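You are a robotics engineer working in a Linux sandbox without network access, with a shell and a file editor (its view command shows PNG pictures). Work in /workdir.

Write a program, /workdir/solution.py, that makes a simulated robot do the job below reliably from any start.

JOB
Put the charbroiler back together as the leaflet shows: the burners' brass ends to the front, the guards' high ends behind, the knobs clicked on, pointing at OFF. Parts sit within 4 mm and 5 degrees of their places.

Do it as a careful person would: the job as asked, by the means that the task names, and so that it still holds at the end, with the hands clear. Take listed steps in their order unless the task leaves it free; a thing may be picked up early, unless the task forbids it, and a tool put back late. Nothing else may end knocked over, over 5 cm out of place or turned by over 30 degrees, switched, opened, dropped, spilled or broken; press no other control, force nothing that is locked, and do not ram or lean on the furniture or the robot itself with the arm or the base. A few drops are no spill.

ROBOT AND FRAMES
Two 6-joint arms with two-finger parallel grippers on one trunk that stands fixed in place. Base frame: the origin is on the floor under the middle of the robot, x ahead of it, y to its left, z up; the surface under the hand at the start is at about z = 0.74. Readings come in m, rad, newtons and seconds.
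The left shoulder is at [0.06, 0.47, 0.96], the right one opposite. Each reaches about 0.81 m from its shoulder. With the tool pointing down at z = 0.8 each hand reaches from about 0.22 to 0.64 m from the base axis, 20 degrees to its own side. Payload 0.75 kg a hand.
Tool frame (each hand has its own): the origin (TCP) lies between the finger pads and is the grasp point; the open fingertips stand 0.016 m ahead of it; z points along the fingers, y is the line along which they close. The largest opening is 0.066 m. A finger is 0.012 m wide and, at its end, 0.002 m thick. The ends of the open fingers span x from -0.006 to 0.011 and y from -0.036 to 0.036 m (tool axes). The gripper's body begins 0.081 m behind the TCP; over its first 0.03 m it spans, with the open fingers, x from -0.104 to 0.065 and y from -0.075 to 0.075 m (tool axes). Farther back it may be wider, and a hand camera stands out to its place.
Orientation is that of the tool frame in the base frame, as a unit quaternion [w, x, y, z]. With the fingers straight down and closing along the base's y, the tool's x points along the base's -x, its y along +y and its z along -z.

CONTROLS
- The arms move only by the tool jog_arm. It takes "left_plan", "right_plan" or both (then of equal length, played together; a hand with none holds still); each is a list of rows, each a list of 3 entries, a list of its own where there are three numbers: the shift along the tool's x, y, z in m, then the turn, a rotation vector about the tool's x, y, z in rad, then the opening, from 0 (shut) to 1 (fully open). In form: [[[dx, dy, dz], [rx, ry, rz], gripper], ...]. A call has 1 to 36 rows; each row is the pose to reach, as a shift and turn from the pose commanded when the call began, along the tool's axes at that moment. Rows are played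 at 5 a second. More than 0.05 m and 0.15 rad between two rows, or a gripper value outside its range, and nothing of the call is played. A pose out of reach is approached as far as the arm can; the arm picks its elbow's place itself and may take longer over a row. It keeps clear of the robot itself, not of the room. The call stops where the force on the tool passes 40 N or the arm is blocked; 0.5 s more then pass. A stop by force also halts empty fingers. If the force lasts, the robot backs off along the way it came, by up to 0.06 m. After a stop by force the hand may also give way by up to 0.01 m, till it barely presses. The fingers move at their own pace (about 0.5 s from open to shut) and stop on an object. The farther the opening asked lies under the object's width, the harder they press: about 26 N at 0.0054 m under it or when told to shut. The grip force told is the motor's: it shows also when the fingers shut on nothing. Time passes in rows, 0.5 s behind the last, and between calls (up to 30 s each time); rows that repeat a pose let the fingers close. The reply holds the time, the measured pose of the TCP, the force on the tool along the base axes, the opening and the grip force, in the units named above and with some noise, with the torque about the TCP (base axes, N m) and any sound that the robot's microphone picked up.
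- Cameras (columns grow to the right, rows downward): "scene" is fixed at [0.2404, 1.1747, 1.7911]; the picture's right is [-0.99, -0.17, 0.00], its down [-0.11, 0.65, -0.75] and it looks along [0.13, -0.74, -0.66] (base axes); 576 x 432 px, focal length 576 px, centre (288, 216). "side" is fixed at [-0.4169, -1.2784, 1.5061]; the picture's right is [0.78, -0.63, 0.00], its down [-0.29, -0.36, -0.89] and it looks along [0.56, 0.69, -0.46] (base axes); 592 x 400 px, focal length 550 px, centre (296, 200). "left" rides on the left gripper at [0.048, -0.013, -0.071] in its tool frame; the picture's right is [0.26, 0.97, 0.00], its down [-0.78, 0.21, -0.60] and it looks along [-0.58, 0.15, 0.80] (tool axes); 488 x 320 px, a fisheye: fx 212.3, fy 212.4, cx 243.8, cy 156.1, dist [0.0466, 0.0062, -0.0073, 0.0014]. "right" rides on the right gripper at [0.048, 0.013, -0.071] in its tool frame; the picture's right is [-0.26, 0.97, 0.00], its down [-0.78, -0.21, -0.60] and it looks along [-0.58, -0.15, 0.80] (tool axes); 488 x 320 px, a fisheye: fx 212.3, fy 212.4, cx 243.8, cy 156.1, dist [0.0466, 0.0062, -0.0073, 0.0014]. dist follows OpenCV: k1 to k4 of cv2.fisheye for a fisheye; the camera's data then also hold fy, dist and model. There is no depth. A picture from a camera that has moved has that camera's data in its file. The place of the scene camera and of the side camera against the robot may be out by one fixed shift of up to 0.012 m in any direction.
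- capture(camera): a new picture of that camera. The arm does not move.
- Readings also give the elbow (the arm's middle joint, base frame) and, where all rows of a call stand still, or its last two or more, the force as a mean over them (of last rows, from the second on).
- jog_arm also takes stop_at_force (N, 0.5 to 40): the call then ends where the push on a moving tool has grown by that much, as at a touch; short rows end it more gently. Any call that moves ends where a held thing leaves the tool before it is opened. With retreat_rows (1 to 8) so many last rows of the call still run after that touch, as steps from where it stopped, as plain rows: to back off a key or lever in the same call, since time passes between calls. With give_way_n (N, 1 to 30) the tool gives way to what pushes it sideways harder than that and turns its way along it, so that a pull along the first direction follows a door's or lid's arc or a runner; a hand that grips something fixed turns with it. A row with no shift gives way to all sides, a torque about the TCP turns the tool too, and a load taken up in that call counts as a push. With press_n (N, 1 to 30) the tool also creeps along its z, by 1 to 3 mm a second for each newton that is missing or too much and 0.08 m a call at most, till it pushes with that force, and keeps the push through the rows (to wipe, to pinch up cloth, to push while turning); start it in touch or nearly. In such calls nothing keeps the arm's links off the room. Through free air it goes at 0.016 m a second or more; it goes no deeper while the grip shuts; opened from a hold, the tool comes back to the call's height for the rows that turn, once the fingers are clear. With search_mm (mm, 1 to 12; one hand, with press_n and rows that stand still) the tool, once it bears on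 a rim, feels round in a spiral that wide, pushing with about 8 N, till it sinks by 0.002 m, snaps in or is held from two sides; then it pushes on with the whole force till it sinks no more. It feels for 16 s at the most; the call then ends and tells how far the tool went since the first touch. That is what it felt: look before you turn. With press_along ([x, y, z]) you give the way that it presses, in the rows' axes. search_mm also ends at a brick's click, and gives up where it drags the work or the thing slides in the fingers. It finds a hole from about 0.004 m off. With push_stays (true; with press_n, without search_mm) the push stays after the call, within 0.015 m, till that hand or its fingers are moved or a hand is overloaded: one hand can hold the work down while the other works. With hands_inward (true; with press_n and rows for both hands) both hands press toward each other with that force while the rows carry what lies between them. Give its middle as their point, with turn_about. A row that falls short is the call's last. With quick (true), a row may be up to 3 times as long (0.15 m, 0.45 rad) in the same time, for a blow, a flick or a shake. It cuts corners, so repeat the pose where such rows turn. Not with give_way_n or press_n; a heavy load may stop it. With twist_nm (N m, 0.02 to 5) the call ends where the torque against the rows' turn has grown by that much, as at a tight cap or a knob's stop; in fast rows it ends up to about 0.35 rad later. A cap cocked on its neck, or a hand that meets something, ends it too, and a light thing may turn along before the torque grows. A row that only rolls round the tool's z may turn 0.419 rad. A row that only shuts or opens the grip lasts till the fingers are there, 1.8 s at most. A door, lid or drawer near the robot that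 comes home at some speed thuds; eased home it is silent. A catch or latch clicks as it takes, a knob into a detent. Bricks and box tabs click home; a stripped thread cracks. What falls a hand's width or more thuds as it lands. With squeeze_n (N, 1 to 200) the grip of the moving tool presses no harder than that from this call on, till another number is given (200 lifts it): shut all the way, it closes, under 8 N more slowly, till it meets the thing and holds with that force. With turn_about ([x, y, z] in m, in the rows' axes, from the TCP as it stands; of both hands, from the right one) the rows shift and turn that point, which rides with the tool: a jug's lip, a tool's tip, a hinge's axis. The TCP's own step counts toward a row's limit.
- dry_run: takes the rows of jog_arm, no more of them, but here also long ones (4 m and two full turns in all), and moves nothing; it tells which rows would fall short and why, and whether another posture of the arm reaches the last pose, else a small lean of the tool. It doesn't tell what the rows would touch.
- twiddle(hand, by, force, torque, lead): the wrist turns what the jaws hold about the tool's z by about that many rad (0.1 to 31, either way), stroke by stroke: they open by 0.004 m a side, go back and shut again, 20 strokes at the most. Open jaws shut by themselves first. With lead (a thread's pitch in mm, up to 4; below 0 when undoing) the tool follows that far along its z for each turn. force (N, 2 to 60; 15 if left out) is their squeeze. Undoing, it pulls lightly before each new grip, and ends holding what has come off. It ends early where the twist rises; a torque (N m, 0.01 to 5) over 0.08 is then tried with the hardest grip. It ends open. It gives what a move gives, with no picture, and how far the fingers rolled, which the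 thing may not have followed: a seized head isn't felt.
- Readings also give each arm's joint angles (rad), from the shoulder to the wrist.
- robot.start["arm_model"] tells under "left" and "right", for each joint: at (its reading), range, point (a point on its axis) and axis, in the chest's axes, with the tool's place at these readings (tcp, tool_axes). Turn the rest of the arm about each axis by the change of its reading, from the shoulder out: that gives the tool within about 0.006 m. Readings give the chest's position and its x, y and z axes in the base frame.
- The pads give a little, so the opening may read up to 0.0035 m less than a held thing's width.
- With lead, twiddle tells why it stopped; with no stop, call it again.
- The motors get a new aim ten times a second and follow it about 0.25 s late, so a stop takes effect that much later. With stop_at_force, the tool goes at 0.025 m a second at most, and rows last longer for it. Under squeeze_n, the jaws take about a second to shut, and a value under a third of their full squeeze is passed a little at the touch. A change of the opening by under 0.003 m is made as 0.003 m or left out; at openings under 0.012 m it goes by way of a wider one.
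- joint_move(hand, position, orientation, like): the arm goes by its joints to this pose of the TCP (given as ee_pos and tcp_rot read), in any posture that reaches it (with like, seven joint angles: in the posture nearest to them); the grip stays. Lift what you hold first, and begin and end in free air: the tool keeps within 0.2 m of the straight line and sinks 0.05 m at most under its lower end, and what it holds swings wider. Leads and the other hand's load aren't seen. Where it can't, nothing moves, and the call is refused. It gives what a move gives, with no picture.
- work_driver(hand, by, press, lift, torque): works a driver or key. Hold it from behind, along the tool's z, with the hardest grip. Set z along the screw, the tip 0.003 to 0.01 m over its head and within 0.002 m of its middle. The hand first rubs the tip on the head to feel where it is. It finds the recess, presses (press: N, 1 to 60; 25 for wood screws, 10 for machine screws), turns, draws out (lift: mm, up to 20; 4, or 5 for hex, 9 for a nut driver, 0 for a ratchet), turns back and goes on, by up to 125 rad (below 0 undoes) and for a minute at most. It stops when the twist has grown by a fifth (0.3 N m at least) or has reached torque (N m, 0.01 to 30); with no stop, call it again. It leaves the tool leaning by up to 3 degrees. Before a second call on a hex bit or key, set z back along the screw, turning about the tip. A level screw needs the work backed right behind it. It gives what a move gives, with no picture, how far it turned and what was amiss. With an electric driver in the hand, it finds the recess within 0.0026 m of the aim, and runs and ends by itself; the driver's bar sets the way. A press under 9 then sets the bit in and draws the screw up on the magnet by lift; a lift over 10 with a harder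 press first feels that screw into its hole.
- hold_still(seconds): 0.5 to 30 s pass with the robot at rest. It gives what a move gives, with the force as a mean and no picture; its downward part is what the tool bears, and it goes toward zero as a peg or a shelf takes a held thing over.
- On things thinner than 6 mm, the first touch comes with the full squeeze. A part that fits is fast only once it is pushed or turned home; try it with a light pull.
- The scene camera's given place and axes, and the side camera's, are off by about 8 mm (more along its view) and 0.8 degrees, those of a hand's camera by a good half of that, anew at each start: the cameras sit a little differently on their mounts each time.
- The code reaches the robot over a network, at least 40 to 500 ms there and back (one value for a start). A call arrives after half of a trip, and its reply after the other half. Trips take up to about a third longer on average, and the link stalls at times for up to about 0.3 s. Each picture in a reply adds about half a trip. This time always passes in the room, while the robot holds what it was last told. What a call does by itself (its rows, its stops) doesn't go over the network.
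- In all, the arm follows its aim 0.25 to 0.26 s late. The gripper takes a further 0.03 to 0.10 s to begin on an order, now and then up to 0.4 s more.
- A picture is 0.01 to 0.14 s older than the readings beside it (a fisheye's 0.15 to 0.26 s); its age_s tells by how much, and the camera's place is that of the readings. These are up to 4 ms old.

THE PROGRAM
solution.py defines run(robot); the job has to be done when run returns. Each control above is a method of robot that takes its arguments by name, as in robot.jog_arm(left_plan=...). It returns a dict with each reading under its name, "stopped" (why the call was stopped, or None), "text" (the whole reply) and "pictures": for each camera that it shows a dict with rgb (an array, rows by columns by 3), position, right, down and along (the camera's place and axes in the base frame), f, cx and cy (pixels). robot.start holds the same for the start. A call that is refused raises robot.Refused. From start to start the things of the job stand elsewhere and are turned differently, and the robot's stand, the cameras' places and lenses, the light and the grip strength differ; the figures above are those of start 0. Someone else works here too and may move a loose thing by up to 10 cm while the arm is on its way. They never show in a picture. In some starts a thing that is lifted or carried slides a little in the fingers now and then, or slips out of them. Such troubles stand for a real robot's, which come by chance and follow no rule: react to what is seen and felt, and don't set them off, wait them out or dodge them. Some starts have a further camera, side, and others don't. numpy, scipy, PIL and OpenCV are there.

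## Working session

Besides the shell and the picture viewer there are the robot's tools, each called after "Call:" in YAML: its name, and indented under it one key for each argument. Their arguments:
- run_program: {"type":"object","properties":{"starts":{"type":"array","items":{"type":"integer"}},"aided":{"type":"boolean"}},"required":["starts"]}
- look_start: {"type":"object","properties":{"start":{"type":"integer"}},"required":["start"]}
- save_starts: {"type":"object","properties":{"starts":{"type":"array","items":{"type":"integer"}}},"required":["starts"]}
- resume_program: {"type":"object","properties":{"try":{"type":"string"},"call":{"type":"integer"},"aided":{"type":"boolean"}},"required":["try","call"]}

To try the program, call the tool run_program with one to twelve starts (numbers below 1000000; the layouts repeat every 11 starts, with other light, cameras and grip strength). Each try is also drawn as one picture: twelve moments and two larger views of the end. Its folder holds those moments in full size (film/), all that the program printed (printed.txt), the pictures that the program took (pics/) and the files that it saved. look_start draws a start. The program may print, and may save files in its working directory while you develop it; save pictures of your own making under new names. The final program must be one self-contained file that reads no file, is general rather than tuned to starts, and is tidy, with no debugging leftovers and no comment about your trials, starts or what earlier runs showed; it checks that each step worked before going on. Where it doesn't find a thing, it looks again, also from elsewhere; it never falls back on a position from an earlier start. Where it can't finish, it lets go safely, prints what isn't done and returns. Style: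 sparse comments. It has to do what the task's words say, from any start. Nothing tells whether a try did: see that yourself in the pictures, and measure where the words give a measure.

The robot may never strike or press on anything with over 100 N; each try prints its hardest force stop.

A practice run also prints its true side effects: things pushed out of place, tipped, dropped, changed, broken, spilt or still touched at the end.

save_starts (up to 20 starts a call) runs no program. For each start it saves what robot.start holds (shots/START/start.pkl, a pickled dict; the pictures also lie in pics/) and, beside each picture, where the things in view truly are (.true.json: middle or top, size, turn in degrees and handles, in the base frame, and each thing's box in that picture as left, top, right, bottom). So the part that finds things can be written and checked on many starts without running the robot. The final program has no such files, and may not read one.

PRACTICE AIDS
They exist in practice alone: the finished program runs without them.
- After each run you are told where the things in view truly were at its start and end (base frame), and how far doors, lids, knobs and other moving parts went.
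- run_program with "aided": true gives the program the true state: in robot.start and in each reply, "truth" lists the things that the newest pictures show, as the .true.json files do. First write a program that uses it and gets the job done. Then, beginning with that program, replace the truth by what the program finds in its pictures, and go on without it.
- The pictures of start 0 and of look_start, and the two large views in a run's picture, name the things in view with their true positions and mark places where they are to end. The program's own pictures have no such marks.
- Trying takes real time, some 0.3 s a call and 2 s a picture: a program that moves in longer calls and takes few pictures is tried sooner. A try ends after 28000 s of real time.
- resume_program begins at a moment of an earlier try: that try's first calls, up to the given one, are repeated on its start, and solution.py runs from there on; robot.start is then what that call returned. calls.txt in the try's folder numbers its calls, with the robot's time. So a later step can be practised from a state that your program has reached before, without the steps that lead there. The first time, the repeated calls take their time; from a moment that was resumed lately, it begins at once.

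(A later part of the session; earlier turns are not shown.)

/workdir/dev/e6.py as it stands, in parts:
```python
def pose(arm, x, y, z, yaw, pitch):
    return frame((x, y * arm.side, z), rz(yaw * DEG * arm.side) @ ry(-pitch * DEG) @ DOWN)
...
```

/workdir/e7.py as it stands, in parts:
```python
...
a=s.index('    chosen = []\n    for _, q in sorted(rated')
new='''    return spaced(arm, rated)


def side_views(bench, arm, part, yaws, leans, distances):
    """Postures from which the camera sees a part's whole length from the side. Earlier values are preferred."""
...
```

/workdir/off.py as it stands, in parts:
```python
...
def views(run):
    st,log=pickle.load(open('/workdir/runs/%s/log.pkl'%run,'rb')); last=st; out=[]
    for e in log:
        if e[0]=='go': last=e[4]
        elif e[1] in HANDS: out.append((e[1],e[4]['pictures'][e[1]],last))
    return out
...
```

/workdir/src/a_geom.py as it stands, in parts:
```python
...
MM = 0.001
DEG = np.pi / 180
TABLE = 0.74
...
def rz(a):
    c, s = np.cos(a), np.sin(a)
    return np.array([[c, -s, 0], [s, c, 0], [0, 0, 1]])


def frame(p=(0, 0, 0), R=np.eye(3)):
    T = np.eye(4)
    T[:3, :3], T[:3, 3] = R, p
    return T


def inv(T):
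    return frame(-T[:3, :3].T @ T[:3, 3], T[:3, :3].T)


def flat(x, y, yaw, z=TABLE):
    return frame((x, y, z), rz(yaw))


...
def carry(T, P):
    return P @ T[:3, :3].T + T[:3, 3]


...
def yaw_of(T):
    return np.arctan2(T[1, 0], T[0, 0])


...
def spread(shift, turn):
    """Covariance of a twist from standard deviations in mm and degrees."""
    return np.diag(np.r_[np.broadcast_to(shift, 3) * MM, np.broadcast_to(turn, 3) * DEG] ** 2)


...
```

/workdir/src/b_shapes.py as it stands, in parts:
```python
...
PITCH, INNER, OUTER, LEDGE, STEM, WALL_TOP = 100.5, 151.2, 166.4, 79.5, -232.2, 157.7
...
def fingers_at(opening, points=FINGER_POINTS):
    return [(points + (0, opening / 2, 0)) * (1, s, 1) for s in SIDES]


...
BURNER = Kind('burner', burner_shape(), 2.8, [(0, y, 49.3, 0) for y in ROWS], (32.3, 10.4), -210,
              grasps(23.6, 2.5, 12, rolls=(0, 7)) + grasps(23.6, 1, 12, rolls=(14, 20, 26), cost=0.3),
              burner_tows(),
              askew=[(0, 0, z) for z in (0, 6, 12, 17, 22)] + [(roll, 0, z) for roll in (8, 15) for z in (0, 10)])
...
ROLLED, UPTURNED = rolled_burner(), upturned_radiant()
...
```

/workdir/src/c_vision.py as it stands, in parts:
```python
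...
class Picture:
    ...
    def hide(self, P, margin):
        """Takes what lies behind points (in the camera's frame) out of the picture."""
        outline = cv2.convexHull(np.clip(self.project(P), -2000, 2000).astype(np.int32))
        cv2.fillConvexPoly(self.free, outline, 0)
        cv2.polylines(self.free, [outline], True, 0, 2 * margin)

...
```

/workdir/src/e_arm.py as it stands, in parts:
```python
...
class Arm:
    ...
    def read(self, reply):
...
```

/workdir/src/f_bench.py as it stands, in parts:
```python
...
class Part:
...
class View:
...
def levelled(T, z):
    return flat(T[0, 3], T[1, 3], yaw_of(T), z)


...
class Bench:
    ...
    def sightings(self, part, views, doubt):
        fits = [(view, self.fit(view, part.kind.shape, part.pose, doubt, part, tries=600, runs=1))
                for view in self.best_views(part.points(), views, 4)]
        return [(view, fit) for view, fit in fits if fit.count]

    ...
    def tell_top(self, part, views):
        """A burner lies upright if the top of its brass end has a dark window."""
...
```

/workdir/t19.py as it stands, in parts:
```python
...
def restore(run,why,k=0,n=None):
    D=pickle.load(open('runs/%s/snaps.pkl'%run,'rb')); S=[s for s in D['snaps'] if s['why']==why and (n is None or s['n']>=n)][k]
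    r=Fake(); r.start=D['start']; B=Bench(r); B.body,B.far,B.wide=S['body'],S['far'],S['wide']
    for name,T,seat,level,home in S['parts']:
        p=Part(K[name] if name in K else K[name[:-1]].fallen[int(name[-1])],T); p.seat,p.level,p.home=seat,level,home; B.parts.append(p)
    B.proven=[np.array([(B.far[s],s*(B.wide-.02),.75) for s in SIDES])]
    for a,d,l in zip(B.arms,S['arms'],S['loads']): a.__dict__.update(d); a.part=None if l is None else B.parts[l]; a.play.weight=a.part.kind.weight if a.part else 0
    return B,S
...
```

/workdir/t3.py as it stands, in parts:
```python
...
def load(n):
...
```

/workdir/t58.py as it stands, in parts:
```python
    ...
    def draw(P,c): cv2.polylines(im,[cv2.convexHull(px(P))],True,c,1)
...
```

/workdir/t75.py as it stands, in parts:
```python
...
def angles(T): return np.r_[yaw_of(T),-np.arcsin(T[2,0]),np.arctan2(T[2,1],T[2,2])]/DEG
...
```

```bash
cd /workdir && cat > t88.py <<'E'
exec(open('t75.py').read().split("if __name__=='__main__':\n    run")[0])
B,S=restore('052_start93','advance',0,65); D=[d for d in pickle.load(open('runs/052_start93/dump.pkl','rb')) if d['n']>48]; views=[]
for d in D:
    v=View.__new__(View); v.pic,v.camera,v.cov=Picture(d['raw']),d['camera'],d['cov']; v.n=d['n']
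    for P in fingers_at(d['opening']): v.pic.hide(carry(inv(d['mount']),P),3)
    views.append(v)
found=B.parts.pop(); print(found.kind is ROLLED,found.pose[:3,3]/MM,angles(found.pose),len(views))
true=levelled(inv(D[0]['W'])@flat(.311,-.018,yaw_of(found.pose),0),TABLE+LEDGE*MM)
if __name__=='__main__':
  ims=[]
  for kind,T in ((ROLLED,found.pose),(ROLLED,true),(ROLLED,true@frame(R=rz(np.pi))),(BURNER,true),(BURNER,true@frame(R=rz(np.pi)))):
    p=Part(kind,T); S=B.sightings(p,views,spread(2,1)); print(kind is ROLLED,T[:2,3]/MM,round(yaw_of(T)/DEG),[(v.n,f.count,round(f.support,2)) for v,f in S],B.tell_top(p,views).kind is ROLLED)
    row=[]
    for v,f in S[-3:]:
        im=draw(v.pic,[(f.edges,f.hit)],1.6); c=(f.edges.uv.mean(0)*1.6).astype(int); x0,y0=np.clip(c-(200,150),0,(im.shape[1]-400,im.shape[0]-300)); row.append(im[y0:y0+300,x0:x0+400])
    ims.append(np.hstack(row))
  cv2.imwrite('view/a.png',np.vstack(ims[:2]))
E
OMP_NUM_THREADS=1 timeout 100 python3 t88.py
```

```text
Traceback (most recent call last):
  File "/workdir/t88.py", line 2, in <module>
    B,S=restore('052_start93','advance',0,65); D=[d for d in pickle.load(open('runs/052_start93/dump.pkl','rb')) if d['n']>48]; views=[]
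        ~~~~~~~^^^^^^^^^^^^^^^^^^^^^^^^^^^^^^
  File "<string>", line 3, in restore
IndexError: list index out of range
```

View /workdir/view/a.png

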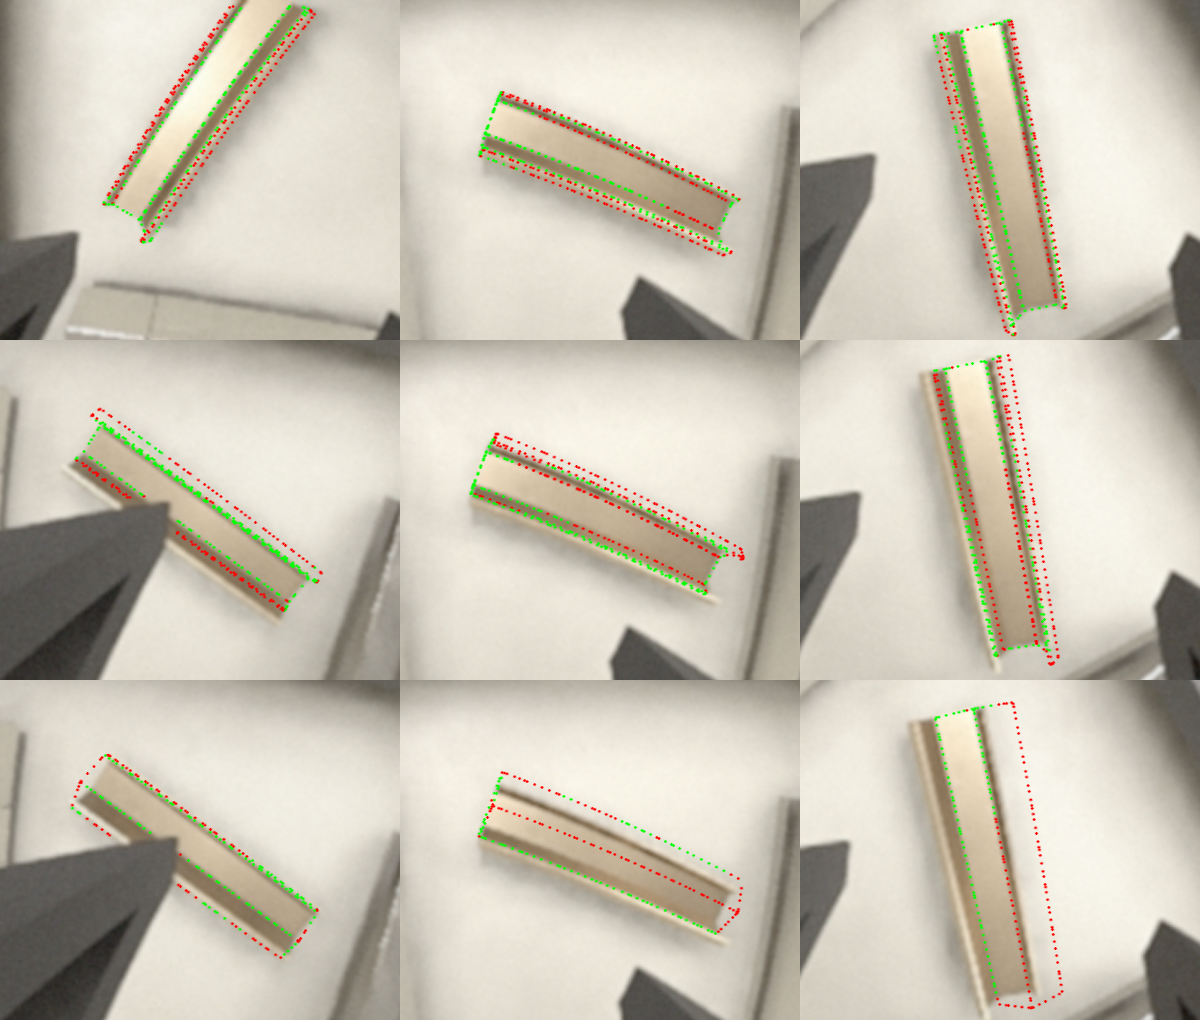

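```bash
cd /workdir && wc -l src/*.py && cat build.sh && cat t88.py && cat t86.py && ls dev
```

```text
   182 src/a_geom.py
   237 src/b_shapes.py
   215 src/c_vision.py
   166 src/d_search.py
   337 src/e_arm.py
   395 src/f_bench.py
   475 src/g_plan.py
   549 src/h_job.py
  2556 total
#!/bin/bash
# usage: build.sh [extra files appended for experiments]
cd /workdir; cat src/*.py "$@" > solution.py; python -c "import ast;ast.parse(open('solution.py').read())"; wc -l solution.py
exec(open('t75.py').read().split("if __name__=='__main__':\n    run")[0])
B,S=restore('052_start93','advance',0,65); D=[d for d in pickle.load(open('runs/052_start93/dump.pkl','rb')) if d['n']>48]; views=[]
for d in D:
    v=View.__new__(View); v.pic,v.camera,v.cov=Picture(d['raw']),d['camera'],d['cov']; v.n=d['n']
    for P in fingers_at(d['opening']): v.pic.hide(carry(inv(d['mount']),P),3)
    views.append(v)
found=B.parts.pop(); print(found.kind is ROLLED,found.pose[:3,3]/MM,angles(found.pose),len(views))
true=levelled(inv(D[0]['W'])@flat(.311,-.018,yaw_of(found.pose),0),TABLE+LEDGE*MM)
if __name__=='__main__':
  ims=[]
  for kind,T in ((ROLLED,found.pose),(ROLLED,true),(ROLLED,true@frame(R=rz(np.pi))),(BURNER,true),(BURNER,true@frame(R=rz(np.pi)))):
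    p=Part(kind,T); S=B.sightings(p,views,spread(2,1)); print(kind is ROLLED,T[:2,3]/MM,round(yaw_of(T)/DEG),[(v.n,f.count,round(f.support,2)) for v,f in S],B.tell_top(p,views).kind is ROLLED)
    row=[]
    for v,f in S[-3:]:
        im=draw(v.pic,[(f.edges,f.hit)],1.6); c=(f.edges.uv.mean(0)*1.6).astype(int); x0,y0=np.clip(c-(200,150),0,(im.shape[1]-400,im.shape[0]-300)); row.append(im[y0:y0+300,x0:x0+400])
    ims.append(np.hstack(row))
  cv2.imwrite('view/a.png',np.vstack(ims[:2]))
exec(open('t75.py').read().split("if __name__=='__main__':\n    run")[0])
for a in sys.argv[1:]:
    run,n=a.split(':'); n=int(n)
    L=open('runs/%s/log.txt'%run).read().split('\n'); last=next(int(l.split()[0]) for l in L if 'search near' in l and int(l.split()[0])>n)
    B,lost,views,tr=setup(run,n,last)
    k=len(B.parts); t=time.time(); B.search_near(views,lost,.45); show=lambda p:(p.kind is ROLLED,mid(p.kind,p.pose)/MM,angles(p.pose),p.level)
    print('==',a,'%.0fs'%(time.time()-t),len(views),[show(p) for p in B.parts[k:]],'true',[(t[0]/MM,t[1]+90) for t in tr],flush=True)
    if B.parts[k:]:
        p=B.tell_top(B.parts.pop(),views); print('   ',show(p),flush=True); B.parts.append(p)
        p.kind=ROLLED; J=Job.__new__(Job); J.bench=B
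        for slack in (0,3):
            t=time.time(); P=Plan(B,p,J.free_seats(ROLLED),slack*MM); print('    ',slack,'%.1f %.1fs'%(P.cost,time.time()-t),[desc(s) for s in P.steps],P.steps and P.steps[-1].spot.seat)
            if P.steps: break
_r.py
dbg.py
e1.py
e2.py
e3.py
e4.py
e5.py
e6.py
e7.py
e8.py
extra_topple.txt
finger_p.py
old_route.py
only.py
resume.py
shapes_p.py
xkin.py
xlib.py
```

```bash
cd /workdir && cat src/f_bench.py
```

```text
# ---------------------------------------------------------------- what is known of the bench

class Part:
    def __init__(self, kind, pose, level=True):
        self.kind, self.pose, self.level = kind, pose, level
        self.home = pose if self.on_table() else None
        self.rested, self.seat, self.spoilt, self.balks, self.fresh = pose, None, [], 0, False

    def on_table(self):
        return self.level and self.pose[2, 3] < TABLE + 0.01

    def needs(self):
        """The share of its edges that a picture must show. Bare steel shows few."""
        steel = self.kind.upright in (GUARD, TROUGH)
        return 0.29 if not self.level or steel and self.fresh else 0.35 if steel else 0.39

    def points(self):
        return carry(self.pose, self.kind.points)


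class View:
    def __init__(self, pic, arm):
        self.pic, self.camera, self.cov = pic, arm.camera(), arm.camera_cov()


def levelled(T, z):
    return flat(T[0, 3], T[1, 3], yaw_of(T), z)


def differs(a, b, shift, turn):
    d = untwist(inv(a) @ b)
    return norm(d[:3]) > shift * MM or norm(d[3:]) > turn * DEG


def stand_gap(P):
    out = np.abs(P) - STAND
    return (norm(np.maximum(out, 0), axis=1) + np.minimum(out.max(1), 0)).min()


class Bench:
    SLIPS = [(0, 0), (1, -3), (1, 3)], [(0, swing) for swing in both_ways((8, 13, 19))] + [(-5, 0), (5, 0), (10, 0)]

    def __init__(self, robot):
        self.robot = robot
        self.arms = [Arm(robot, hand) for hand in HANDS]
        self.body, self.parts = None, []
        self.far, self.wide, self.proven = dict.fromkeys(SIDES, 0.75), 0.85, []

    def solids(self, skip=None):
        return [(BODY, self.body)] + [(part.kind.shape, part.pose) for part in self.parts if part is not skip]

    def gap(self, P, skip=None, reach=30 * MM):
        """Least distance of points from the body and the parts, up to reach."""
        least, low, high = reach, P.min(0), P.max(0)
        for shape, pose in self.solids(skip):
            corners = carry(pose, shape.corners)
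            if (corners.min(0) < high + least).all() and (corners.max(0) > low - least).all():
                Q = carry(inv(pose), P)
                Q = Q[((Q > shape.low - abs(least)) & (Q < shape.high + abs(least))).all(1)]
                if len(Q):
                    least = min(least, shape.distance(Q).min())
        return least

    def bounds(self, P, floor=TABLE):
        """Least distance of points from the table, the robot's stand and what stands behind the parts."""
        height, across = P[:, 2] - floor, carry(inv(self.body), P)[:, 1]
        far = np.select([across > OUTER, across < -OUTER], [self.far[1], self.far[-1]], 1.0)
        behind = 0.87 * (far + 0.014 + 0.55 * height - P[:, 0])
        return min(height.min(), behind.min(), (self.wide - np.abs(P[:, 1])).min(), stand_gap(P))

    def set_bounds(self):
        """The hands stay over the part of the table that the parts have shown to be free."""
        self.proven += [part.points() for part in self.parts if part.on_table()]
        P = np.vstack(self.proven + [carry(self.body, BODY.corners) - (0.05, 0, 0)])
        self.far = {s: P[s * (P[:, 1] - self.body[1, 3]) > 0, 0].max() for s in SIDES}
        self.wide = max(0.8, np.abs(P[:, 1]).max() + 0.02)

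    def settled(self, part):
        """Where a part would come to bear if it went straight down."""
        P, drop = part.points(), 0
        while min(self.gap(P - drop * UP, part), P[:, 2].min() - drop - TABLE) > 3 * MM:
            drop += 2 * MM
        return shifted(part.pose, -(drop + 2 * MM) * UP)

    def room(self, arm, q, opening, part=None, held=None, reach=25 * MM, floor=TABLE, guarded=20 * MM):
        """Clearance of the hand, its load and the forearm from all but the given part."""
        tool, fingers = arm.tool(q), np.vstack(fingers_at(opening))
        groups = [(carry(tool, fingers), 0), (carry(tool, PALM_POINTS), 3 * MM), (arm.forearm(q), 50 * MM)]
        if held is not None:
            groups.append((carry(tool @ held, part.kind.points), 0))
        # The robot guards its stand by the pose that it is told, not by the true one.
        least = min(reach, stand_gap(carry(chain(q)[0], np.vstack([fingers, PALM_POINTS])) + arm.shoulder) - guarded)
        for P, padding in groups:
            least = min(least, self.bounds(P, floor) - padding)
            if least > 0:
                least = self.gap(P, part, least + padding) - padding
        return least

    # single pictures

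    def capture(self, camera):
        return Picture(self.robot.capture(camera=camera)['pictures'][camera])

    def fit(self, view, shape, pose, cov, skip=None, **options):
        into = inv(view.camera)
        A = adjoint(inv(into @ pose))
        others = [(s, into @ T) for s, T in self.solids(skip) if s is not shape or shape is not BODY]
        return Fit(view.pic, shape, into @ pose, cov + A @ view.cov @ A.T, others, **options)

    def sight(self, arm, fit, pose, freedom=np.zeros((6, 6))):
        """Calibrates an arm from a thing whose pose is known but for some freedom."""
        A = adjoint(inv(fit.pose))
        info = fit.info @ np.linalg.inv(np.eye(6) + freedom @ fit.info)
        arm.calibrate(pose @ inv(fit.pose), A.T @ info @ A)

    def hide_fingers(self, pic, arm):
        for P in fingers_at(arm.opening):
            pic.hide(carry(inv(arm.mount), P), 3)

    def look(self, arm):
        pic = self.capture(arm.hand)
        self.hide_fingers(pic, arm)
        if arm.part:
            self.measure_load(arm, pic)
        fit = self.fit(View(pic, arm), BODY, self.body, np.zeros((6, 6)), tries=1500, runs=1)
        if fit.count > 80 and fit.support > 0.33:
            self.sight(arm, fit, self.body)
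            if arm.part:
                arm.part.pose = arm.tool() @ arm.held
        return View(pic, arm)

    def measure_load(self, arm, pic):
        """Finds how the part lies in the fingers, between which it can sink and swing, and a burner roll.
        The first look settles where along its length it is held. A guard is seen edge on, which shows none of this."""
        part, edge_on, rolling = arm.part, arm.part.kind.upright is GUARD, arm.part.kind.upright is BURNER
        last, A = arm.slip() * (0, rolling, 1, rolling, 1, 0), adjoint(inv(arm.held) @ arm.pivot)
        first = arm.held is arm.taken
        along, roll = 2.2 if first and part.kind is TROUGH else 0.8, 2 if rolling else 0.6
        loose = A @ spread((along, 0.4, 2), (roll, 3, 0.3)) @ A.T
        firm = A @ (spread(0.2, 0.12) if edge_on else spread((along, 0.4, 0.8), (roll, 0.8, 0.3))) @ A.T
        others = [(shape, inv(arm.camera()) @ T) for shape, T in self.solids(part)]
        fits = []
        for changes in [[(0, 0)]] if edge_on else self.SLIPS:
            for sink, swing in changes:
                held = arm.slipped(last + (0, 0, sink * MM, 0, swing * DEG, 0))
                fits.append(Fit(pic, part.kind.shape, inv(arm.mount) @ held, loose if fits else firm, others, tries=1500, runs=1))
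                fits[-1].merit -= np.hypot(sink, swing) / 4 + 2.5 * (len(fits) > 1)
            fit = max(fits, key=lambda f: f.merit)
            if fit.support > max(0.85 * arm.load_support, 0.3):
                break
        arm.load_support = fit.support
        if fit.support > 0.25:
            arm.held = arm.mount @ fit.pose
            arm.taken = arm.slipped(arm.slip() * (first, 0, 0, 0, 0, 0))
            part.pose = arm.tool() @ arm.held

    def measure_across(self, arm, view):
        """Finds how a part has slipped in one hand, from a picture that the other hand takes from the side."""
        part, A = arm.part, adjoint(inv(arm.held) @ arm.pivot)
        for P in (*fingers_at(arm.opening), PALM_POINTS):
            view.pic.hide(carry(inv(view.camera) @ arm.tool(), P), 2)
        fit = self.fit(view, part.kind.shape, part.pose, A @ spread((5, 0.6, 7), (0.5, 5, 0.3)) @ A.T, part, tries=6000, runs=4)
        if fit.support > 0.4 and fit.count > 60:
            arm.held = inv(arm.tool()) @ view.camera @ fit.pose
            arm.held = arm.taken = arm.slipped(arm.slip() * (1, 0, 1, 0, 1, 0))
            part.pose = arm.tool() @ arm.held

    def measure(self, part, arm, view, doubt, variants=(np.eye(4),), least=0.0, bias=1.5):
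        """Finds a resting part near where it is thought to be; False if it is not there."""
        fits = [self.fit(view, part.kind.shape, part.pose @ T, doubt, part) for T in variants]
        fits[0].merit += bias
        fit = max(fits, key=lambda f: f.merit)
        if fit.support < max(least, part.needs()) or fit.count < 40:
            return False
        if part.level:
            height = part.pose[2, 3]
            self.sight(arm, fit, levelled(view.camera @ fit.pose, height), spread((100, 100, 0.7), (0.3, 0.3, 50)))
            part.pose = levelled(arm.camera() @ fit.pose, height)
        else:
            part.pose = view.camera @ fit.pose
        return True

    # the first survey

    def guess_body(self):
        """Poses of the body as the fixed cameras show it, likeliest first."""
        found = []
        for camera in ('scene', 'side'):
            if camera in self.robot.start['pictures']:
                pic = self.capture(camera)
                overhead = Overhead([(pic, pic.pose)], (0.1, 0.95), (-0.55, 0.55), 3 * MM)
                for _, T in overhead.find(BODY, np.arange(-12, 13, 3) * DEG, 8):
                    fit = Fit(pic, BODY, inv(pic.pose) @ T, spread((7, 7, 15), (1, 1, 2.5)), tries=2000, runs=1)
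                    found.append((fit.support, levelled(pic.pose @ fit.pose, TABLE)))
        return [T for _, T in sorted(found, key=lambda f: -f[0])]

    def find_mount(self, arm, pics):
        """The camera's place on the hand, from the outline of the open fingers."""
        A, nominal = adjoint(arm.mount), inv(arm.mount)
        fits = [Fit(pic, OPEN_FINGERS, nominal, A @ spread((3, 3, 5.5), 0.35) @ A.T, backlit=True) for pic in pics]
        arm.mount = inv(max(fits, key=lambda f: f.support).pose)

    def agreement(self, arm, shots):
        """Calibrates an arm anew from pictures of the body, and tells how well they then agree with it."""
        arm.forget()
        fits = []
        for arm.q, pic in shots:
            known = bool(arm.sights)
            fits.append(self.fit(View(pic, arm), BODY, self.body, np.zeros((6, 6)), tries=4000 if known else 20000, runs=3))
            if fits[-1].count > (100 if known else 400) and fits[-1].support > 0.37:
                self.sight(arm, fits[-1], self.body)
            arm.local = np.zeros(6)
        return np.average([f.support for f in fits], weights=[(f.count + 1) ** 0.5 for f in fits]) * (len(arm.sights) >= 3)

    def adopt(self, arm, shots, body):
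        """Calibrates an arm from its first pictures; False if they do not show the body at the given pose.
        The first picture can lead it astray, so several are tried as the first."""
        self.body, now = body, arm.q
        orders = [shots[k:4] + shots[:k] + shots[4:] for k in range(4)]
        score = self.agreement(arm, max(orders, key=lambda order: self.agreement(arm, order)))
        arm.q = now
        return score > 0.4

    def recentre(self):
        """The fixed cameras place the body only roughly. Shifts it so that the shoulders stand where they should."""
        shift = np.r_[-np.mean([arm.errors[:2] for arm in self.arms], 0), 0]
        self.body = shifted(self.body, shift)
        for arm in self.arms:
            arm.errors[:3] += shift
            arm.sights = [(q, shifted(camera, shift), weight) for q, camera, weight in arm.sights]

    def views_of(self, arm, shots):
        now, views = arm.q, []
        for arm.q, pic in shots:
            views.append(View(pic, arm))
        arm.q = now
        return views

    @staticmethod
    def best_views(points, views, count):
        def seen(view):
            uv = view.pic.project(carry(inv(view.camera), points))
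            shown = view.pic.shows(uv)
            return shown.mean() ** 2 * np.ptp(uv, axis=0).max() if shown.mean() > 0.4 else 0

        return [view for view in sorted(views, key=seen)[-count:] if seen(view)]

    def sightings(self, part, views, doubt):
        fits = [(view, self.fit(view, part.kind.shape, part.pose, doubt, part, tries=600, runs=1))
                for view in self.best_views(part.points(), views, 4)]
        return [(view, fit) for view, fit in fits if fit.count]

    def triangulate(self, part, views, doubt):
        """The pose of a part that agrees best with several pictures."""
        info, pull = np.linalg.inv(doubt), np.zeros(6)
        for view, fit in self.sightings(part, views, doubt):
            A = adjoint(inv(fit.pose))
            weight = fit.info @ np.linalg.inv(np.eye(6) + (A @ view.cov @ A.T + spread(0.7, 0.4)) @ fit.info) * (2 * fit.support) ** 2
            info, pull = info + weight, pull + weight @ untwist(inv(part.pose) @ view.camera @ fit.pose)
        return part.pose @ twist(np.linalg.solve(info, pull))

    def support(self, part, views, doubt):
        """How well pictures show a part at about its pose, and the pose that they show."""
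        fits = self.sightings(part, views, doubt)
        if not fits:
            return 0, part.pose
        moves = np.median([untwist(inv(part.pose) @ view.camera @ fit.pose) for view, fit in fits], axis=0)
        return np.mean([fit.support for _, fit in fits]), part.pose @ twist(moves)

    def missing(self, kind):
        return len(kind.seats) - sum(part.kind.upright is kind for part in self.parts)

    def search_table(self, views, needed=0.48, x=(0.12, 0.92), y=(-0.92, 0.88), fallen=True):
        """Adds the parts that are not accounted for, as far as pictures show them on the table."""
        views = [copy.deepcopy(view) for view in views]
        for view in views:
            for P in BODY_BLOCKS:
                view.pic.hide(carry(inv(view.camera) @ self.body, P), 2)
        overhead = Overhead([(view.pic, view.camera) for view in views], x, y, 2.5 * MM)
        overhead.keep_to_table()
        table = overhead.open
        for kind, least in ((BURNER, 1.0), (GRATE, 0.6), (RADIANT, 0.55), (KNOB, 0.65), (TROUGH, 0.35), (GUARD, 0.35)):
            if not self.missing(kind):
                continue
            overhead.open = table.copy()
            for part in self.parts:
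                overhead.blank(part.points())
            rated, doubt = [], spread((8, 3, 0.5), (0.3, 0.3, 25 if kind is KNOB else 2))
            for guise in [kind] + kind.fallen * fallen:
                for score, T in overhead.find(guise.shape, guise.yaws, 2 * self.missing(kind) + 4):
                    support, T = self.support(Part(guise, T), views, doubt) if score > least else (0, T)
                    if support > needed:
                        rated.append((support + score / 2, Part(guise, levelled(T, TABLE))))
            for _, part in sorted(rated, key=lambda r: -r[0]):
                P = part.points()
                if self.missing(kind) and BODY.distance(carry(inv(self.body), P)).min() > -2 * MM and stand_gap(P) > -12 * MM:
                    self.admit(part, views)

    def admit(self, part, views):
        """Adds a part on the table unless another lies there; one that the pictures no longer show has been pushed away."""
        outline = lambda p: cv2.convexHull((p.points()[:, :2] / MM).astype(np.float32))
        share = lambda a, b: cv2.intersectConvexConvex(a, b)[0] / min(cv2.contourArea(a), cv2.contourArea(b))
        rivals = [other for other in self.parts if other.on_table() and share(outline(part), outline(other)) > 0.06]
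        if all(self.support(other, views, spread(0.5, 0.2))[0] < 0.42 for other in rivals):
            self.parts = [other for other in self.parts if other not in rivals] + [part]

    def search_near(self, views, lost, needed):
        """Adds a lost part if pictures show it near its last place: on the table, or lying on other things."""
        kind, near = lost.kind.upright, lost.pose[:3, 3]
        around = near + skin(-90, 90, -90, 90, 0, 0, 30)
        window = near[0] + (-0.28, 0.28), near[1] + (-0.28, 0.28)
        twins, rated = [part for part in self.parts if part.kind is kind], []
        if lost.rested[2, 3] > TABLE + 5 * MM:
            rated.append((*self.support(Part(lost.kind, lost.rested), views, spread((3, 2, 0.7), (0.4, 0.4, 1.5))), lost.kind))
        hunches = [Part(kind, self.body @ seat) for seat in kind.seats if norm(((self.body @ seat)[:3, 3] - near)[:2]) < 0.04]
        hunches += [Part(lost.kind, lost.rested), lost]
        for view in self.best_views(around, views, 3):
            overhead = Overhead([(view.pic, view.camera)], *window, 2.5 * MM)
            for twin in twins:
                overhead.blank(carry(twin.pose, kind.points * (1, 0.6, 1)))
            finds = [Part(guise, T) for guise in [kind] + kind.fallen for base in (12, 50, 80, 110, 140)
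                     for _, T in overhead.find(guise.shape, guise.yaws, 4, TABLE + base * MM)]
            finds = [p for p in finds if norm((p.pose[:3, 3] - near)[:2]) < 0.15 and -14 * MM < self.gap(p.points()) < 20 * MM]
            rated += [(*self.try_pose(p.kind, p.pose, view, views), p.kind) for p in finds + hunches if p.pose[2, 3] > TABLE + 5 * MM]
        support, pose, guise = max(rated, key=lambda r: r[0], default=(0, None, None))
        if support < 0.62:
            self.search_table(views, max(needed, support - 0.1), *window)
        if support < 0.5 and self.missing(kind) and kind in (GRATE, RADIANT, TROUGH):
            tangle = Tangle([(view.pic, view.camera) for view in self.best_views(around, views, 7)], self.solids(), near)
            support, pose, guise = max((support, pose, guise), (*self.untangle(kind, tangle, views), kind), key=lambda r: r[0])
        if support > needed and self.missing(kind):
            self.parts.append(self.lying(guise, pose))

    @staticmethod
    def lying(kind, pose):
        places = [levelled(pose, TABLE + height * MM) for height in (0, LEDGE)]
        return next((Part(kind, T) for T in places if not differs(pose, T, 4, 3 + 2 * (kind is UPTURNED))), Part(kind, pose, False))

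    def refine(self, kind, pose, views):
        """How well pictures show a part resting anyhow close to a pose, and the pose that they show."""
        part = Part(kind, pose, level=False)
        for share in (1, 0.5):
            part.pose = self.triangulate(part, views, share ** 2 * spread((7, 5, 5), (6, 2, 2)))
        support, part.pose = self.support(part, views, spread(1.5, 0.8))
        return support * self.rests(part), part.pose

    def untangle(self, kind, tangle, views):
        """A tumbled part's axis is found first, then its roll."""
        best = lambda poses: max((self.refine(kind, T, views) for T in poses), key=lambda r: r[0])
        _, pose = best(tangle.find(kind.shape, 12))
        return best(pose @ rolled(angle * DEG, kind.shape.high[2] / 2) for angle in range(0, 360, 24))

    def tell_side(self, part, views):
        """A radiant on its back is easily taken for an upright one."""
        guesses = [(kind, part.pose @ frame((0, y * MM, 0), rz(a))) for kind in (RADIANT, UPTURNED) for y in (-6, 6) for a in (0, np.pi)]
        support, pose, kind = max(((*self.refine(kind, T, views), kind) for kind, T in guesses), key=lambda r: r[0])
        return self.lying(kind, pose) if support > 0.57 and kind is not part.kind else part

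    def tell_top(self, part, views):
        """A burner lies upright if the top of its brass end has a dark window."""
        for pose in (part.pose, part.pose @ frame(R=rz(np.pi))):
            contrasts = []
            for view, fit in self.sightings(Part(part.kind, pose), views, spread(1.5, 0.8)):
                uv = [view.pic.project(carry(fit.pose, P)) for P in (WINDOW, WINDOW_RIM)]
                window, rim = (view.pic.read(view.pic.tones(), spots).mean(0) for spots in uv)
                if view.pic.shows(np.vstack(uv)).all() and rim[2] > 0.8:
                    contrasts.append(rim[0] - window[0])
            if contrasts:
                return Part(BURNER if max(contrasts) > 0.18 else ROLLED, pose, part.level)
        return Part(BURNER, part.pose, part.level)

    def try_pose(self, kind, guess, view, views):
        """How well pictures show a part resting near a pose, perhaps tilted, and the pose that they show."""
        doubt = spread((10, 5, 10), (4, 3, 25 if kind is KNOB else 2.5))
        fits = (self.fit(view, kind.shape, guess @ frame(R=ry(a * DEG)), doubt, tries=1500, runs=1) for a in (0, -7, 7))
        fit = max(fits, key=lambda f: f.merit)
        part, roll = Part(kind, view.camera @ fit.pose, level=False), 10 if kind.upright is BURNER else 3
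        if fit.count < (40 if kind is KNOB else 120) or fit.support < 0.2:
            return 0, part.pose
        for share in (1, 0.5):
            part.pose = self.triangulate(part, views, share ** 2 * spread((7, 5, 7), (roll, 3, 3)))
        if self.gap(part.points()) > 5 * MM and part.points()[:, 2].min() < TABLE + 8 * MM:
            part.pose = levelled(part.pose, TABLE)
            support, pose = self.support(part, views, spread((4, 3, 0.5), (0.3, 0.3, 2)))
            return support, levelled(pose, TABLE)
        support, part.pose = self.support(part, views, spread(1.5, 0.8))
        return self.rests(part) * (support - abs(part.pose[2, 1]) * 0.75 / roll), part.pose

    def rests(self, part):
        """Whether a part could lie as it is said to: touching something, but not in the place of another thing."""
        P = part.points()
        shared = [np.mean(shape.distance(carry(inv(pose), P)) < 3 * MM) for shape, pose in self.solids()]
        return abs(min(self.gap(P), P[:, 2].min() - TABLE)) < 5 * MM and max(shared) < 0.3
```

```bash
cd /workdir && sed -n 1,290p src/h_job.py
```

```text
# ---------------------------------------------------------------- the job

# Hand poses as x, y (to the hand's own side), z, yaw and forward lean.
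PARK = (0.26, 0.50, 1.08, 0, 0)
SURVEY = ((0.33, 0.14, 1.06, -50, 0), (0.44, 0.10, 1.08, 0, 10), (0.30, 0.20, 1.06, -20, -10),
          (0.36, 0.36, 1.08, -95, 5), (0.56, 0.34, 1.08, 0, 15), (0.42, 0.38, 1.08, 0, 0),
          (0.28, 0.40, 1.08, 0, -15), (0.30, 0.62, 1.08, 0, -5), (0.48, 0.62, 1.08, 0, 10), (0.60, 0.46, 1.08, 0, 15))
FARTHER = ((0.66, 0.50, 1.03, -20, 25), (0.67, 0.36, 1.05, 0, 30), (0.62, 0.22, 1.07, 10, 30),
           (0.45, 0.45, 1.0, 60, 0), (0.36, 0.55, 1.0, -60, 0), (0.30, 0.28, 1.02, 40, -10))
# Yaws, leans and distances from which a guard or a trough shows how high it lies.
ASPECTS = {GUARD: ((-90, -75, -60), (43, 33, 53), (0.35, 0.41, 0.47, 0.53)),
           TROUGH: ((0, -20, 20), (33, 23), (0.2, 0.25))}


def posture(arm, x, y, z, yaw, lean):
    return arm.joints(frame((x, y * arm.side, z), rz(yaw * arm.side * DEG) @ ry(-lean * DEG) @ DOWN))


class Job:
    def __init__(self, robot):
        self.bench = Bench(robot)

    def holder(self):
        return next((arm for arm in self.bench.arms if arm.part), None)

    def other(self, arm):
        return self.bench.arms[arm is self.bench.arms[0]]

    def loose(self, kind):
        return [part for part in self.bench.parts if part.kind.upright is kind and part.seat is None]

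    def free_seats(self, kind):
        """The seats to fill next: from the sides to the middle, which leaves the hand most room."""
        free = [k for k in range(len(kind.seats)) if all(p.seat != k for p in self.bench.parts if p.kind is kind)]
        return [k for k in free if kind in (KNOB, ROLLED) or k // 2 == free[0] // 2]

    def first_step(self, part, *options):
        """How the first workable plan begins. Each option gives the seats to aim for and the slack in mm."""
        plans = (Plan(self.bench, part, seats, slack * MM) for seats, slack in options)
        return next((plan.steps[0] for plan in plans if plan.steps), None)

    # getting about

    def travel(self, arm, q):
        arm.anchor()
        if q[1] < arm.q[1] - 0.03:
            arm.heave()
        arm.move(find_route(self.bench, arm, q))

    def park(self, arm):
        if norm(arm.q - posture(arm, *PARK)) > 0.3:
            self.travel(arm, posture(arm, *PARK))

    def go(self, arm, q):
        self.park(self.other(arm))
        self.travel(arm, q)

    # finding things

    def survey(self):
        bench, albums = self.bench, {}
        for arm in bench.arms:
            arm.anchor()
            arm.move([posture(arm, *PARK)])
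        guesses = bench.guess_body()[:5]
        for arm in bench.arms:
            shots = albums[arm] = []
            for place in SURVEY:
                arm.move([posture(arm, *place)])
                shots.append((arm.q, bench.capture(arm.hand)))
            arm.move([posture(arm, *PARK)])
            bench.find_mount(arm, [pic for _, pic in shots[:4]])
            for _, pic in shots:
                bench.hide_fingers(pic, arm)
            if not any(bench.adopt(arm, shots, body) for body in guesses):
                raise Halted('the charbroiler was not found')
            guesses = [bench.body]
        bench.recentre()
        views = [view for album in albums.items() for view in bench.views_of(*album)]
        bench.search_table(views, fallen=False)
        if any(map(bench.missing, KINDS)):
            bench.search_table(views + self.tour(self.stops(FARTHER)), fallen=False)
        bench.set_bounds()

    def stops(self, places):
        return [(arm, posture(arm, *place)) for arm in self.bench.arms for place in places]

    def tour(self, stops):
        views = []
        for arm, q in stops:
            if arm.grip < 1:
                arm.set_fingers(FULL_OPENING)
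            if self.attempt(self.go, arm, q):
                views.append(self.bench.look(arm))
        return views

    def look_for(self, lost):
        """Finds a lost part again: from close by and the nearest stops, then from everywhere."""
        bench, near, kind = self.bench, lost.pose[:3, 3], lost.kind.upright
        arm = min(bench.arms, key=lambda arm: norm(arm.tool()[:3, 3] - near))
        lost.pose, stops = bench.settled(lost), self.stops(SURVEY + FARTHER)
        views = [] if lost.pose[2, 3] < TABLE + 0.02 else self.tour((arm, q) for q in viewpoints(bench, arm, lost)[:2])
        bench.parts.remove(lost)
        known = list(bench.parts)
        order = np.argsort([norm(carry(arm.tool(q), np.array([-0.1, 0, 0.28])) - near) for arm, q in stops])
        for numbers, needed in ((order[:5], 0.45), (order[5:], 0.35)):
            if bench.missing(kind):
                views += self.tour(stops[k] for k in sorted(numbers))
                bench.search_near(views, lost, needed)
        if bench.missing(kind):
            bench.search_table(views, 0.38)
        if bench.missing(kind) and lost.pose[2, 3] > TABLE + 0.02:
            raise Stuck(f'a {kind.name} may lie unseen on the charbroiler')
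        for part in [part for part in bench.parts if part not in known and part.kind.upright is kind]:
            bench.parts.remove(part)
            if kind in (BURNER, RADIANT):
                part = (bench.tell_top if kind is BURNER else bench.tell_side)(part, views)
            part.fresh, part.spoilt = True, lost.spoilt * (part.kind is lost.kind)
            bench.parts.append(part)

    def inspect(self, part, arm):
        """A look at the part below the hand. A guard shows only its edge from there."""
        if part.kind is GUARD:
            self.go(arm, viewpoints(self.bench, arm, part)[0])
        return self.bench.look(arm)

    def confirm(self, part, arm):
        """Looks at a part before touching it; False if it lies so differently that the plan must change.
        One close look cannot tell how far a long part has been moved, so such a part is searched for anew."""
        planned, kind, variants = part.pose, part.kind, [np.eye(4)]
        suspect = part.level and not part.fresh
        if kind is KNOB and part.level:
            variants = [frame(R=rz(a * DEG)) for a in range(0, 360, 45)]
        elif suspect:
            variants += [frame((x * MM, 0, 0)) for x in both_ways((25, 50, 75, 100))]
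        doubt = spread((10, 10, 1), (0.5, 0.5, 20 if kind is KNOB else 4)) if part.level else spread(1.5, 1)
        here = arm.q
        found = self.bench.measure(part, arm, self.inspect(part, arm), doubt, variants, bias=1.5 if kind is KNOB else 5)
        moved = np.abs(kind.misfit(part.pose, planned)).max() > 8 * MM
        if not found or moved and suspect and kind is not KNOB:
            raise Lost(part, 'is not where it was seen')
        if kind is GUARD and not moved:
            self.go(arm, here)
        return not moved

    # taking

    def fetch(self, kind):
        """Takes the handiest loose part, or draws one closer."""
        bench = self.bench
        bench.set_bounds()
        awkward = {part: min(strain(arm.joints(part.pose @ part.kind.grasps)).min() for arm in bench.arms)
                   for part in self.loose(kind)}
        parts = sorted(awkward, key=lambda part: (part.on_table(), awkward[part]))
        if not parts[0].on_table():
            parts = parts[:1]
        for limit, slack, berth in ((1.5 if kind in (GRATE, RADIANT) else 6, 0, 13), (np.inf, 0, 3), (np.inf, 3, -3)):
            for part in parts:
                flip = part.kind is UPTURNED and Flip(bench, part, slack * MM)
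                if flip and flip.tools:
                    return self.turn_over(part, flip)
                direct = awkward[part] <= limit or part.balks or kind is KNOB or not part.on_table()
                stance = direct and self.first_step(part, (self.free_seats(part.kind), slack))
                if stance:
                    return self.carry_out(self.take, part, stance)
                rake = part.on_table() and kind is not KNOB and Rake(bench, part, berth * MM)
                if rake and rake.tools:
                    return self.rake(part, rake)
        raise Stuck(f'no {kind.name} can be taken')

    def grip(self, part, stance, squeeze):
        """Closes the fingers on a part and gives the hand's pose there; None if the plan must change."""
        bench, arm, kind = self.bench, stance.arm, part.kind
        relative = inv(part.pose) @ stance.pose @ stance.grasp
        goal = lambda height: shifted(part.pose @ relative, height * way_out(part.pose @ relative))
        arm.set_fingers(stance.opening)
        self.go(arm, arm.joints(shifted(goal(0), stance.hover * UP)))
        if not self.confirm(part, arm):
            return None
        above = kind.shape.high[2] - carry(relative, FINGERTIP)[2] + 9 * MM
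        arm.creep(goal(above))
        if not bench.measure(part, arm, bench.look(arm), spread((2, 2, 1), (0.5, 0.5, 6 if kind is KNOB else 1))):
            raise Lost(part, 'is not where it was seen')
        arm.creep(goal(above - 5 * MM), upright=0.5, tolerance=MM)
        arm.creep(goal(0), tolerance=1.2 * MM, touching=True)
        if arm.tool()[2, 3] - goal(0)[2, 3] > 4 * MM:
            raise Halted(f'the fingers did not get down beside a {kind.name}')
        arm.set_fingers(0, squeeze)
        if abs(arm.opening - stance.width) > 5.5 * MM or arm.opening < MM:
            arm.set_fingers(stance.opening)
            raise Halted(f'the fingers missed a {kind.name}')
        gripped = goal(0)
        part.rested, part.home, part.fresh = part.pose, part.pose if part.on_table() else part.home, False
        miss = untwist(inv(arm.tool()) @ gripped) * (1, 0, 1, 0, 1, 0)
        arm.hold(part, twist(miss) @ inv(stance.grasp), stance.width)
        return gripped

    def take(self, part, stance):
        arm, kind, gripped = stance.arm, part.kind, self.grip(part, stance, FIRM)
        if gripped is None:
            return
        for lift in (12 * MM * way_out(gripped), stance.hover * UP):
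            arm.creep(shifted(gripped, lift))
        self.bench.look(arm)
        sunk = max(arm.slip()[2], 0)
        if arm.load_support < 0.25 or sunk > 4 * MM or kind in (BURNER, GRATE) and differs(arm.held, arm.taken, 10, 8):
            arm.creep(shifted(gripped, sunk * UP), touching=True)
            self.let_go(arm, stance, part.rested)
            raise Lost(part, 'does not hang right in the fingers')

    def turn_over(self, part, flip):
        stance, arm = flip.stance, flip.stance.arm
        if self.grip(part, stance, LIGHT) is None:
            return
        laid = self.attempt(arm.move, arm.joints(np.array(flip.tools)), 1.5 * SLOW, True)
        part.kind = RADIANT
        self.let_go(arm, stance, flip.place if laid else part.rested)
        self.look_for(part)

    def rake(self, part, rake):
        bench, arm, planned = self.bench, rake.arm, part.pose
        arm.set_fingers(rake.opening)
        self.go(arm, arm.joints(shifted(rake.tools[0], 45 * MM * UP)))
        if not self.confirm(part, arm):
            return
        places, tools = (part.pose @ inv(planned) @ np.array(poses) for poses in (rake.places, rake.tools))
        above = part.pose[2, 3] + part.kind.shape.high[2] - carry(tools[0], FINGERTIP)[2] + 9 * MM
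        arm.creep(shifted(tools[0], max(above, 14 * MM) * UP), upright=0.5, tolerance=2 * MM)
        arm.creep(tools[0], tolerance=2 * MM if rake.gripping else np.inf, touching=True)
        if rake.gripping:
            arm.set_fingers(0)
        last = tools[-1] if self.attempt(arm.move, arm.joints(tools[1:]), SLOW, True) else arm.tool()
        arm.set_fingers(rake.opening)
        part.pose = places[norm((tools - last)[:, :3, 3], axis=1).argmin()]
        arm.rise(55 * MM, last)
        back = untwist(inv(part.pose) @ places[0])
        lags = [twist(share * back) @ frame(R=rz(a * DEG)) for share in np.arange(6) / 5 for a in (0, -20, 20)]
        if not bench.measure(part, arm, bench.look(arm), spread((12, 10, 1), (0.5, 0.5, 7)), lags, 0.47):
            raise Lost(part, 'did not follow the fingers')
        part.balks += norm((part.pose - planned)[:3, 3]) < 0.3 * norm((places[-1] - places[0])[:3, 3])

    # putting

    @staticmethod
    def lead(stance, pose, **options):
        stance.arm.creep(stance.eased(pose) @ inv(stance.arm.held), pose[:3, 3], touching=True, **options)

    def line_up(self, stance, pose, tolerance):
        arm, part = stance.arm, stance.arm.part
        for _ in range(4):
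            arm.creep(stance.eased(pose) @ inv(arm.held), pose[:3, 3], 0.4, tolerance)
            self.bench.look(arm)
            if arm.wrenched():
                raise Halted(f'a {part.kind.name} met something on its way')
            if differs(stance.eased(pose), pose, 1, 8):
                raise Halted(f'a {part.kind.name} has swung in the fingers')
            if np.abs(part.kind.misfit(part.pose, stance.eased(pose)) * (1, 1, 0.4)).max() < 1.2 * tolerance:
                break

    def watch(self, arm):
        """Has the other hand look from the side at how the load hangs."""
        bench, other = self.bench, self.other(arm)
        q = side_views(bench, other, arm.part, *ASPECTS[GUARD])[0]
        if norm(q - other.q) > 0.3:
            other.set_fingers(FULL_OPENING)
            self.travel(other, q)
        bench.measure_across(arm, bench.look(other))

    def square_up(self, stance, seat):
        """Leads a guard, its front a little low, against the back plate, which sets it level and shows where it lies."""
        arm, at = stance.arm, lambda back: seat @ frame((back * MM, 0, 35 * MM), ry(-2 * DEG))
        self.line_up(stance, at(-7), 1.5 * MM)
        for pose in map(at, (8, 13, 18)):
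            self.lead(stance, pose)
            if (inv(pose) @ arm.part.pose)[0, 3] < -3 * MM:
                break
        lying, pads = inv(seat) @ arm.part.pose, frame((inv(seat) @ arm.tool() @ PADS)[:3, 3])
        lying = pads @ frame(R=ry(np.arcsin(lying[2, 0]))) @ inv(pads) @ lying
        lying[0, 3] = 1.5 * MM
        arm.hold(arm.part, inv(arm.tool()) @ seat @ lying, arm.width)

    def hang(self, stance):
        """Sets the raised leg of a tilted guard on its wall, and slides it across until it drops astride."""
        axes = stance.spot.pose[:3, :3] * (1, np.sign(stance.pose[2, 1]), 1)
        at = lambda *offset: shifted(stance.pose, axes @ offset * MM)
        self.square_up(stance, at(0, -3, 0))
        self.lead(stance, at(2, -4, 20))
        self.line_up(stance, at(0, -4, 17), MM)
```

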